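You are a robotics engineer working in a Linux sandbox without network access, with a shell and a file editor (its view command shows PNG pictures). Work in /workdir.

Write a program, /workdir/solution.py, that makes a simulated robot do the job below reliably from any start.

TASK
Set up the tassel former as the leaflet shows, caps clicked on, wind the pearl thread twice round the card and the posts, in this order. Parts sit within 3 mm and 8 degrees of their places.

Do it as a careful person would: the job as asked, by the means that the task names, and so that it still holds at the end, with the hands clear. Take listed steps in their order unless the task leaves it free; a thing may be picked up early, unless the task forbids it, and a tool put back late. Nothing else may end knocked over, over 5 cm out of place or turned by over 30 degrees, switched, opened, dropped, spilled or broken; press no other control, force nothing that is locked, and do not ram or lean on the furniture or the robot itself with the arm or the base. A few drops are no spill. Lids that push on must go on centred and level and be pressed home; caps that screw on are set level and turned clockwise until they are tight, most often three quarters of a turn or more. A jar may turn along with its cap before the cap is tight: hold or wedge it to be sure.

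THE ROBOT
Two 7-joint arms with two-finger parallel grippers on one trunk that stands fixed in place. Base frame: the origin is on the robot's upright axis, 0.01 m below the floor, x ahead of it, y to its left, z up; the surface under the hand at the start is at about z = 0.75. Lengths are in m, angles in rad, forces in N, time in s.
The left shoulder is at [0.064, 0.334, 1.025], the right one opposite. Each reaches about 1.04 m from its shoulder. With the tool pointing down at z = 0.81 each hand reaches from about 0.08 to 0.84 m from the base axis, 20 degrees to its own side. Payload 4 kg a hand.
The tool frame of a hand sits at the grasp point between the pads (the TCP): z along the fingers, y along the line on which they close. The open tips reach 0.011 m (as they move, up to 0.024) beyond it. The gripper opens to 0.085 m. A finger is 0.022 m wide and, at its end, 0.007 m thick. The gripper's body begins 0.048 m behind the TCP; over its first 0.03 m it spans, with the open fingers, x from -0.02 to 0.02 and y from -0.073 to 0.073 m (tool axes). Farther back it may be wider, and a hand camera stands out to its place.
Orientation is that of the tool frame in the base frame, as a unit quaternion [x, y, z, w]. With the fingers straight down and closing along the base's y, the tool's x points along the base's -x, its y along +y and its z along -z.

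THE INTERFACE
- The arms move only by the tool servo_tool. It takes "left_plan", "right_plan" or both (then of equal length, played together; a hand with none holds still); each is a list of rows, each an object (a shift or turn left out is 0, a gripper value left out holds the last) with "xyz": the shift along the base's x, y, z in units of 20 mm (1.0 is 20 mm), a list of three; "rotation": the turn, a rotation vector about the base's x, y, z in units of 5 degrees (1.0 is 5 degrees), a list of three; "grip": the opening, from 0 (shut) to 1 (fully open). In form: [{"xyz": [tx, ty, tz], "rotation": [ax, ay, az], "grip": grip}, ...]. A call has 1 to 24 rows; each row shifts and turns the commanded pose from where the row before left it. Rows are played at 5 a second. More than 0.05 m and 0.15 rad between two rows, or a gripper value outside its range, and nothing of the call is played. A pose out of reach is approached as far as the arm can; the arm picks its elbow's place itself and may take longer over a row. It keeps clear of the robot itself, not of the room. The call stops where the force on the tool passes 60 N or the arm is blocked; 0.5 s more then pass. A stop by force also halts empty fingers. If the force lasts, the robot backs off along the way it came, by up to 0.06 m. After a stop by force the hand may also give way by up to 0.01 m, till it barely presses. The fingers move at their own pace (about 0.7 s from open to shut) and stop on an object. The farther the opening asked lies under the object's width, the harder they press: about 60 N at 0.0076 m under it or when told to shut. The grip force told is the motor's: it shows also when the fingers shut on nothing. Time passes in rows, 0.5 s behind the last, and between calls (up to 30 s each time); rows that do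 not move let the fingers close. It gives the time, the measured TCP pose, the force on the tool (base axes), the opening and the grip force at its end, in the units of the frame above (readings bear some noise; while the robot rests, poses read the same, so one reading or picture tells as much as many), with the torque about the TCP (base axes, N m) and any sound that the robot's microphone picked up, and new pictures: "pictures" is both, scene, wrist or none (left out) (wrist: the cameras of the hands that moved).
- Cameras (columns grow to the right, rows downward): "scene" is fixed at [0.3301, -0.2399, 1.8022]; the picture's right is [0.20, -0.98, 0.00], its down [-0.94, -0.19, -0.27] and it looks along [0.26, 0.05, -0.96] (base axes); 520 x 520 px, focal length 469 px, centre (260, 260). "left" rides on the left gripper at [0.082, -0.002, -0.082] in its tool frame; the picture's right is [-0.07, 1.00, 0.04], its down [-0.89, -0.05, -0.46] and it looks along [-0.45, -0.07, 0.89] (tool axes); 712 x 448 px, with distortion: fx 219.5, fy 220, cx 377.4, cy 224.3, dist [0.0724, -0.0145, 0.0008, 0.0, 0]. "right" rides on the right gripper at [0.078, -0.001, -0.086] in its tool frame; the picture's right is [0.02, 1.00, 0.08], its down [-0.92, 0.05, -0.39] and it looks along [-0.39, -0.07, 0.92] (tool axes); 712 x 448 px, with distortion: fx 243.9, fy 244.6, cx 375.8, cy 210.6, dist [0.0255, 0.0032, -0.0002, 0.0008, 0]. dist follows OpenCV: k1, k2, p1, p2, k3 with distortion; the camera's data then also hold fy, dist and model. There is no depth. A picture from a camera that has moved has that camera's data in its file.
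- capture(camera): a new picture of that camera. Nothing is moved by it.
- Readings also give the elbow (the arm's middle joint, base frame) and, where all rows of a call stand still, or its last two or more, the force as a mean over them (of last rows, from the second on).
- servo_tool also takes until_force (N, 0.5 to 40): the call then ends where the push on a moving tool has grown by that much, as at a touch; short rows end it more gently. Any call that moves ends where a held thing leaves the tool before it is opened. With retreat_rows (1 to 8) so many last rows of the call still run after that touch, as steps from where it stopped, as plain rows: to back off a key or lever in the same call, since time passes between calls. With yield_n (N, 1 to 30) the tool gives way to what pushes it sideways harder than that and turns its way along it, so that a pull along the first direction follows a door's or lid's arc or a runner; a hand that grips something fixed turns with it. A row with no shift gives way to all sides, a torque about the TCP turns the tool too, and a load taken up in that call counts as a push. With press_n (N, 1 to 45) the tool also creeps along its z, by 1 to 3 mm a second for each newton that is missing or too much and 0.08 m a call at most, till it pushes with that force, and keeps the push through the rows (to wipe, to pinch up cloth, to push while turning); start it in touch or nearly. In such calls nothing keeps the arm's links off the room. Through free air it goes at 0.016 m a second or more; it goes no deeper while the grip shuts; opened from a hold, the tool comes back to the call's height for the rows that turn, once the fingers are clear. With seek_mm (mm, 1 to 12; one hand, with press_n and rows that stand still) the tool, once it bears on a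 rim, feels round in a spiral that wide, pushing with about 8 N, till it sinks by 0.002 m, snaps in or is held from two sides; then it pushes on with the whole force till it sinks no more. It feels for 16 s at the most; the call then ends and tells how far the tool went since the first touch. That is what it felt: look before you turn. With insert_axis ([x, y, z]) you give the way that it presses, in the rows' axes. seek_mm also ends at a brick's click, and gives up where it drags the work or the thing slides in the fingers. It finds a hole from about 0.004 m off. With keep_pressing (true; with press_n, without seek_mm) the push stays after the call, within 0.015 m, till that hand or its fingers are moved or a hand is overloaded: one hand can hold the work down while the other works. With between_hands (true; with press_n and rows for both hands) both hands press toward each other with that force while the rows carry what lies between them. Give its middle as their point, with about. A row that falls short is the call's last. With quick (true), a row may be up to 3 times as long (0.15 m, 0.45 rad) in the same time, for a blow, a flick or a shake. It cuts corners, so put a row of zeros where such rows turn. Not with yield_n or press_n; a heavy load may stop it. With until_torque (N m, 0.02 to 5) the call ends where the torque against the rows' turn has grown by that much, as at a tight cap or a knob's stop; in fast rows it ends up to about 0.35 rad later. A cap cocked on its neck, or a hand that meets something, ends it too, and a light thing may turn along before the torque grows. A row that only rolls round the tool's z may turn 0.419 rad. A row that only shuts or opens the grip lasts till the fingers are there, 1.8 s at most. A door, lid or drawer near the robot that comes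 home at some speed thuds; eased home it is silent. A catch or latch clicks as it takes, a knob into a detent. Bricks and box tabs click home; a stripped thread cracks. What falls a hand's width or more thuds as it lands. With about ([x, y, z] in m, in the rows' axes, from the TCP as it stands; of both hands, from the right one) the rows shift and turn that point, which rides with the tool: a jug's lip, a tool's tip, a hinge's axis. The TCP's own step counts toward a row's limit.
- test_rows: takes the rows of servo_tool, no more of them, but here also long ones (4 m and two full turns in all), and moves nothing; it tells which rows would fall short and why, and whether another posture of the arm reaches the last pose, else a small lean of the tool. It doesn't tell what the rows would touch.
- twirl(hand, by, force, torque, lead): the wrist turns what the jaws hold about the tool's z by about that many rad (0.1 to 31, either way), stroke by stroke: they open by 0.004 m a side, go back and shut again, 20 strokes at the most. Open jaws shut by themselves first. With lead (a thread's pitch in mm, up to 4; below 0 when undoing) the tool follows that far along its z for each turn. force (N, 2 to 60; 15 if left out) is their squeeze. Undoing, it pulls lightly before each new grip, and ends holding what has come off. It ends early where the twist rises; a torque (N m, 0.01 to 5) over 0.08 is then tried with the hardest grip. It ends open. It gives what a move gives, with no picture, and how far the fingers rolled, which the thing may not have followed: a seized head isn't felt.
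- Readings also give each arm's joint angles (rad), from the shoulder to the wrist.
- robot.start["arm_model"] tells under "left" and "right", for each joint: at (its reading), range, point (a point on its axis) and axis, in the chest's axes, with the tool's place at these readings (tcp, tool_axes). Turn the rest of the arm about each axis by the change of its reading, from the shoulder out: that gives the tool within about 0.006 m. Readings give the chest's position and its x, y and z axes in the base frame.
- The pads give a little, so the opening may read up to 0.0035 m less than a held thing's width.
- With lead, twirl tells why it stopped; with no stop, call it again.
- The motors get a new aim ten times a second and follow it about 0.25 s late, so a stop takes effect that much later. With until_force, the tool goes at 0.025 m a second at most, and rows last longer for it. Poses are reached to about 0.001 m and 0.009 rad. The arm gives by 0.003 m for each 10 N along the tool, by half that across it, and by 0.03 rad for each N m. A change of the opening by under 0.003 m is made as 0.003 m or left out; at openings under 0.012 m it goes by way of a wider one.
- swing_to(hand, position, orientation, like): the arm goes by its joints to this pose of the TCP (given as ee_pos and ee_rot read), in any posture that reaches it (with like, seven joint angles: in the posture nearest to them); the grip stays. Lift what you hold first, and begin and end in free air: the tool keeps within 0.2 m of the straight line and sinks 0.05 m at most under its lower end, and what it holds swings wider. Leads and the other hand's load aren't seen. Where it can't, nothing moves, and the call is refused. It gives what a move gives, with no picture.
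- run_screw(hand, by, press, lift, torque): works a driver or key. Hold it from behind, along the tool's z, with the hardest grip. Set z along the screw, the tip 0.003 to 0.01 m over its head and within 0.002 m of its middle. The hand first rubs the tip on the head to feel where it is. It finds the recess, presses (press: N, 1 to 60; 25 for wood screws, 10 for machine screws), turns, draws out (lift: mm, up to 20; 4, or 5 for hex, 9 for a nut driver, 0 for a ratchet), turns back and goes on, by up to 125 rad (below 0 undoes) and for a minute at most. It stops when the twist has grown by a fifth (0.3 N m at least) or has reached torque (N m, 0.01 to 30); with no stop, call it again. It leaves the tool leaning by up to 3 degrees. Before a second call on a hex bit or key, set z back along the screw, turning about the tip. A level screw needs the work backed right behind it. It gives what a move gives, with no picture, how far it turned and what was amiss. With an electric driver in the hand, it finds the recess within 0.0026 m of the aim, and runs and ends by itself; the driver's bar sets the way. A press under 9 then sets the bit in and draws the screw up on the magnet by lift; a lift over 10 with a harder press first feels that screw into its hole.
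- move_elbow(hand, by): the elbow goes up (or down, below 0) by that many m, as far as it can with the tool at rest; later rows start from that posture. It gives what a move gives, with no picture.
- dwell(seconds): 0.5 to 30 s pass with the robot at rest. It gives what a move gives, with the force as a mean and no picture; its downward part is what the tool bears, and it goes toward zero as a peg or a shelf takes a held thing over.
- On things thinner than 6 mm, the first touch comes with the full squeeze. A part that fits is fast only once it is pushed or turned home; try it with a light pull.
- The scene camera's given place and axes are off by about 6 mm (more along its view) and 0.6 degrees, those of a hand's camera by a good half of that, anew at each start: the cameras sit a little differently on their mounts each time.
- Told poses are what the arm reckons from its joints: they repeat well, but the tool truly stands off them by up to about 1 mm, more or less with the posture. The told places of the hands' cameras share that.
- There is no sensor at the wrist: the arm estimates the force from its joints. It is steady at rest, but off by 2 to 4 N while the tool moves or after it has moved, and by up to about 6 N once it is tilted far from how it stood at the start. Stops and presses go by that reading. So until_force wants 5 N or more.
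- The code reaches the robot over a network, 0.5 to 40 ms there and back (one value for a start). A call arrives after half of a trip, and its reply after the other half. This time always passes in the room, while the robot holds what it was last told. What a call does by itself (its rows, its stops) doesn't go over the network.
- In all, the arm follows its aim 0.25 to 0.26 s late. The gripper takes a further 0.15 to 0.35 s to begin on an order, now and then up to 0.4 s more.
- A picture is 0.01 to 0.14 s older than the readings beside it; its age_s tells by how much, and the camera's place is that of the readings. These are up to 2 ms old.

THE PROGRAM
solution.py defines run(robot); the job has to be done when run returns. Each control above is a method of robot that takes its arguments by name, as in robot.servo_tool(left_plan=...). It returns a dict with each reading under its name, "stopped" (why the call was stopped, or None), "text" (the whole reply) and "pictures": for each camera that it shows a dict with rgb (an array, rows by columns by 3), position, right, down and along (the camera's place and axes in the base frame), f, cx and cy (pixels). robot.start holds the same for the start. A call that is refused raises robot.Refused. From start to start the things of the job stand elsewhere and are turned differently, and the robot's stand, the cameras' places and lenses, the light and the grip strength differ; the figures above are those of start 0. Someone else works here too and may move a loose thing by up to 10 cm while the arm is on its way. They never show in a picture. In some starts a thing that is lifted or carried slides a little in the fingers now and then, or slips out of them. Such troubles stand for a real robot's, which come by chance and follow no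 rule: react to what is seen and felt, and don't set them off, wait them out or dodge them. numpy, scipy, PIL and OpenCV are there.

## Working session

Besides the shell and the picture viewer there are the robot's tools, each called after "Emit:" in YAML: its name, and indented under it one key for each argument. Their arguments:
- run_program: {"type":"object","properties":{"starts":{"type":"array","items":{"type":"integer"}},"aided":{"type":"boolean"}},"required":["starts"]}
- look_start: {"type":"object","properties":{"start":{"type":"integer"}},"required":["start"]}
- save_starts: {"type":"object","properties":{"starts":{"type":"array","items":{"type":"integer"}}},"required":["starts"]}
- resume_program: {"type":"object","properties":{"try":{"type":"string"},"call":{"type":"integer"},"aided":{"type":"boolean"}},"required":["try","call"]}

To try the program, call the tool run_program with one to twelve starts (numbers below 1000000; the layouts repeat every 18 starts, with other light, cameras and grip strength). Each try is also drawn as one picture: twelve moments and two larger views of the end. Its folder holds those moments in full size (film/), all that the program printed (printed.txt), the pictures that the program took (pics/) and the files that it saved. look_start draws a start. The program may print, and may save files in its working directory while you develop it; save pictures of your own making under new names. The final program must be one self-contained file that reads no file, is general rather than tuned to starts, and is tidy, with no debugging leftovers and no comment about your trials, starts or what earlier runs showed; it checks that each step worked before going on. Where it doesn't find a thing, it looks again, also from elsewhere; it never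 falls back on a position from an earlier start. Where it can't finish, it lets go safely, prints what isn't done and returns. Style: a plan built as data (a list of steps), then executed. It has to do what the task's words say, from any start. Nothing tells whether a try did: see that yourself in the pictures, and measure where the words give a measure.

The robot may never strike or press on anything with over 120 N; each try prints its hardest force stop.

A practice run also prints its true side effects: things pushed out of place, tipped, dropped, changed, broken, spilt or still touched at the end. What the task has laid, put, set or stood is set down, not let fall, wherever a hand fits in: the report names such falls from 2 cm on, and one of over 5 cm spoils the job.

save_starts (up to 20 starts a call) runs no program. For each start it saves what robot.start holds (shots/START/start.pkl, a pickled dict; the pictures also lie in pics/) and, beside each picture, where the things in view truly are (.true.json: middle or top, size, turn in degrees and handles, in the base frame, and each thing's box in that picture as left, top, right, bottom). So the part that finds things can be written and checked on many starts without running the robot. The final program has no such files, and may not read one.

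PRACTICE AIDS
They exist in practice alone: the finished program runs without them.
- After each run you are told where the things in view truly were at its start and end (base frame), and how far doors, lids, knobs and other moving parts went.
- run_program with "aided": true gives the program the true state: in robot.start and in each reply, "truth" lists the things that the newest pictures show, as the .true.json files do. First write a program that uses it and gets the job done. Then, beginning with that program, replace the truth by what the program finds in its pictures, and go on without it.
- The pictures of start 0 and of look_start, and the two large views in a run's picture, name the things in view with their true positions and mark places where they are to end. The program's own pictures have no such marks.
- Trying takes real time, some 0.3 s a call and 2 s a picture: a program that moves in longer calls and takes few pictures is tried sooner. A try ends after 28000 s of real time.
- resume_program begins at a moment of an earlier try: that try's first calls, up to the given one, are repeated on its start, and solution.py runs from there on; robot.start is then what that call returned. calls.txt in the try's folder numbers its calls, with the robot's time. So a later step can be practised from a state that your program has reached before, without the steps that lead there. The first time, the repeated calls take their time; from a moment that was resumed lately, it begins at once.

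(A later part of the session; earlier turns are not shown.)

View /workdir/v/b4002.png

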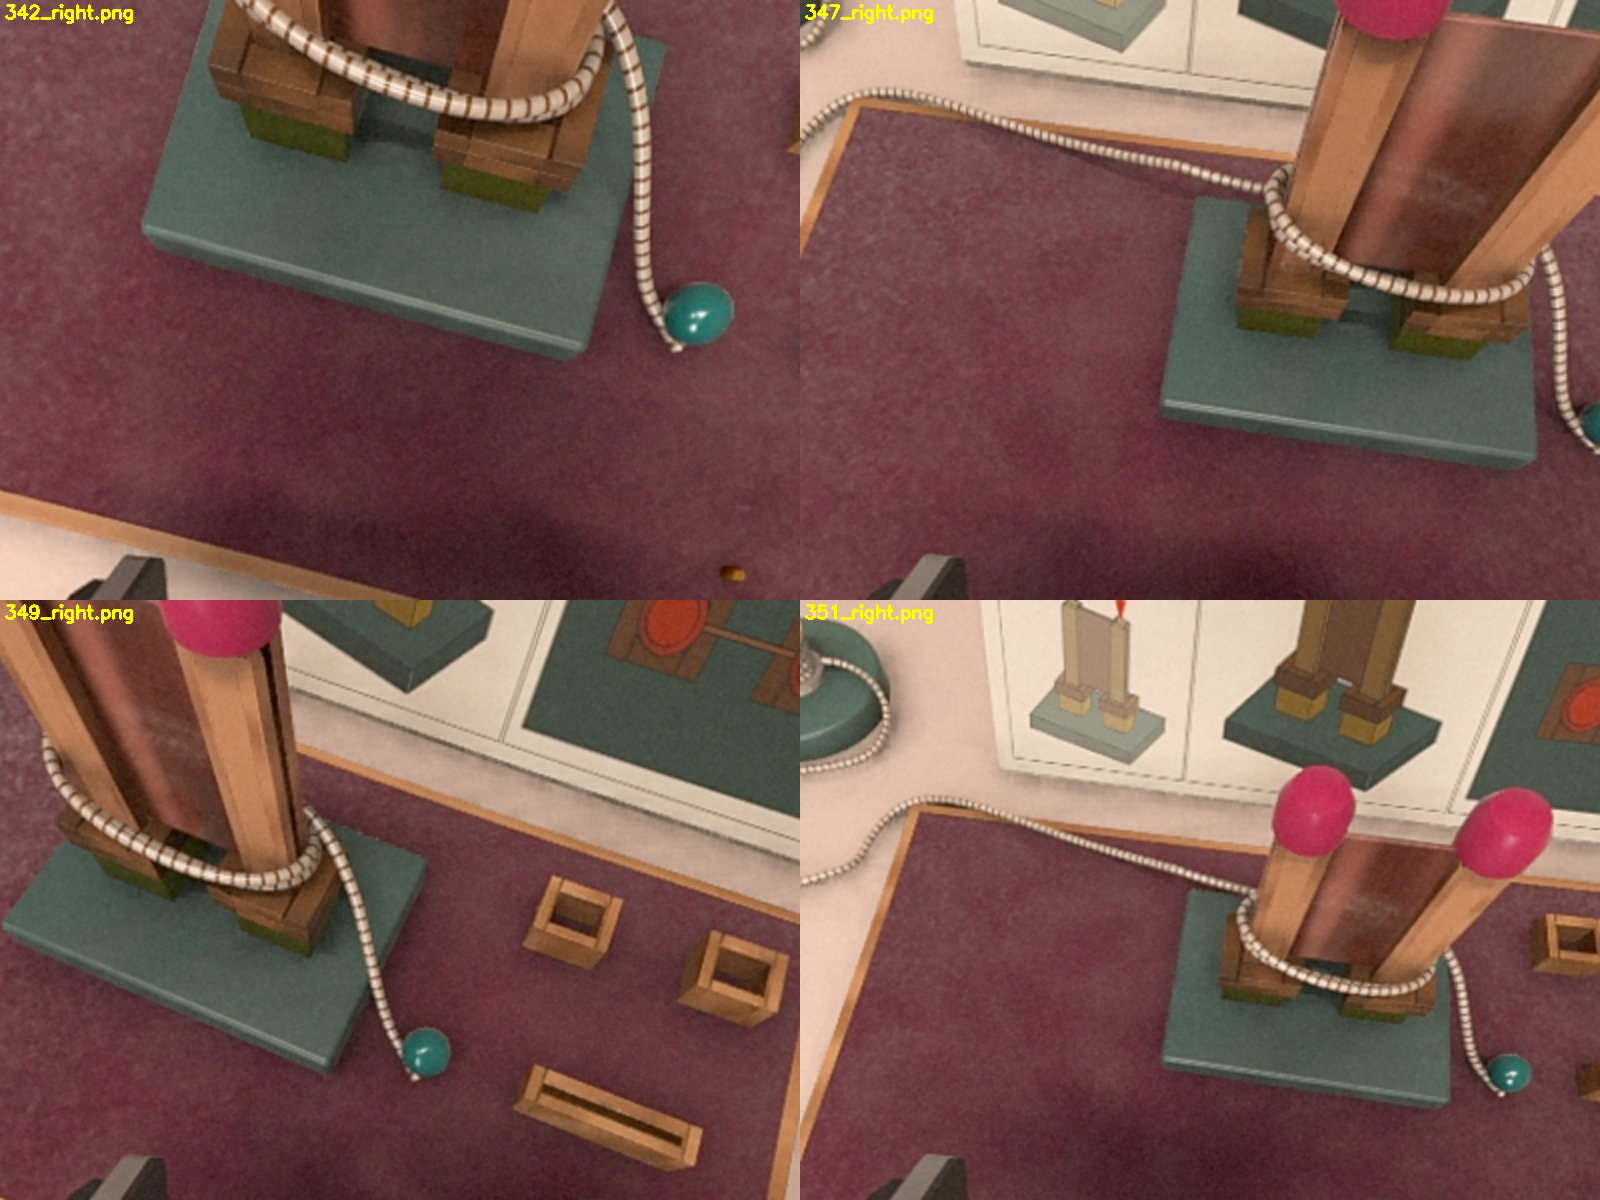

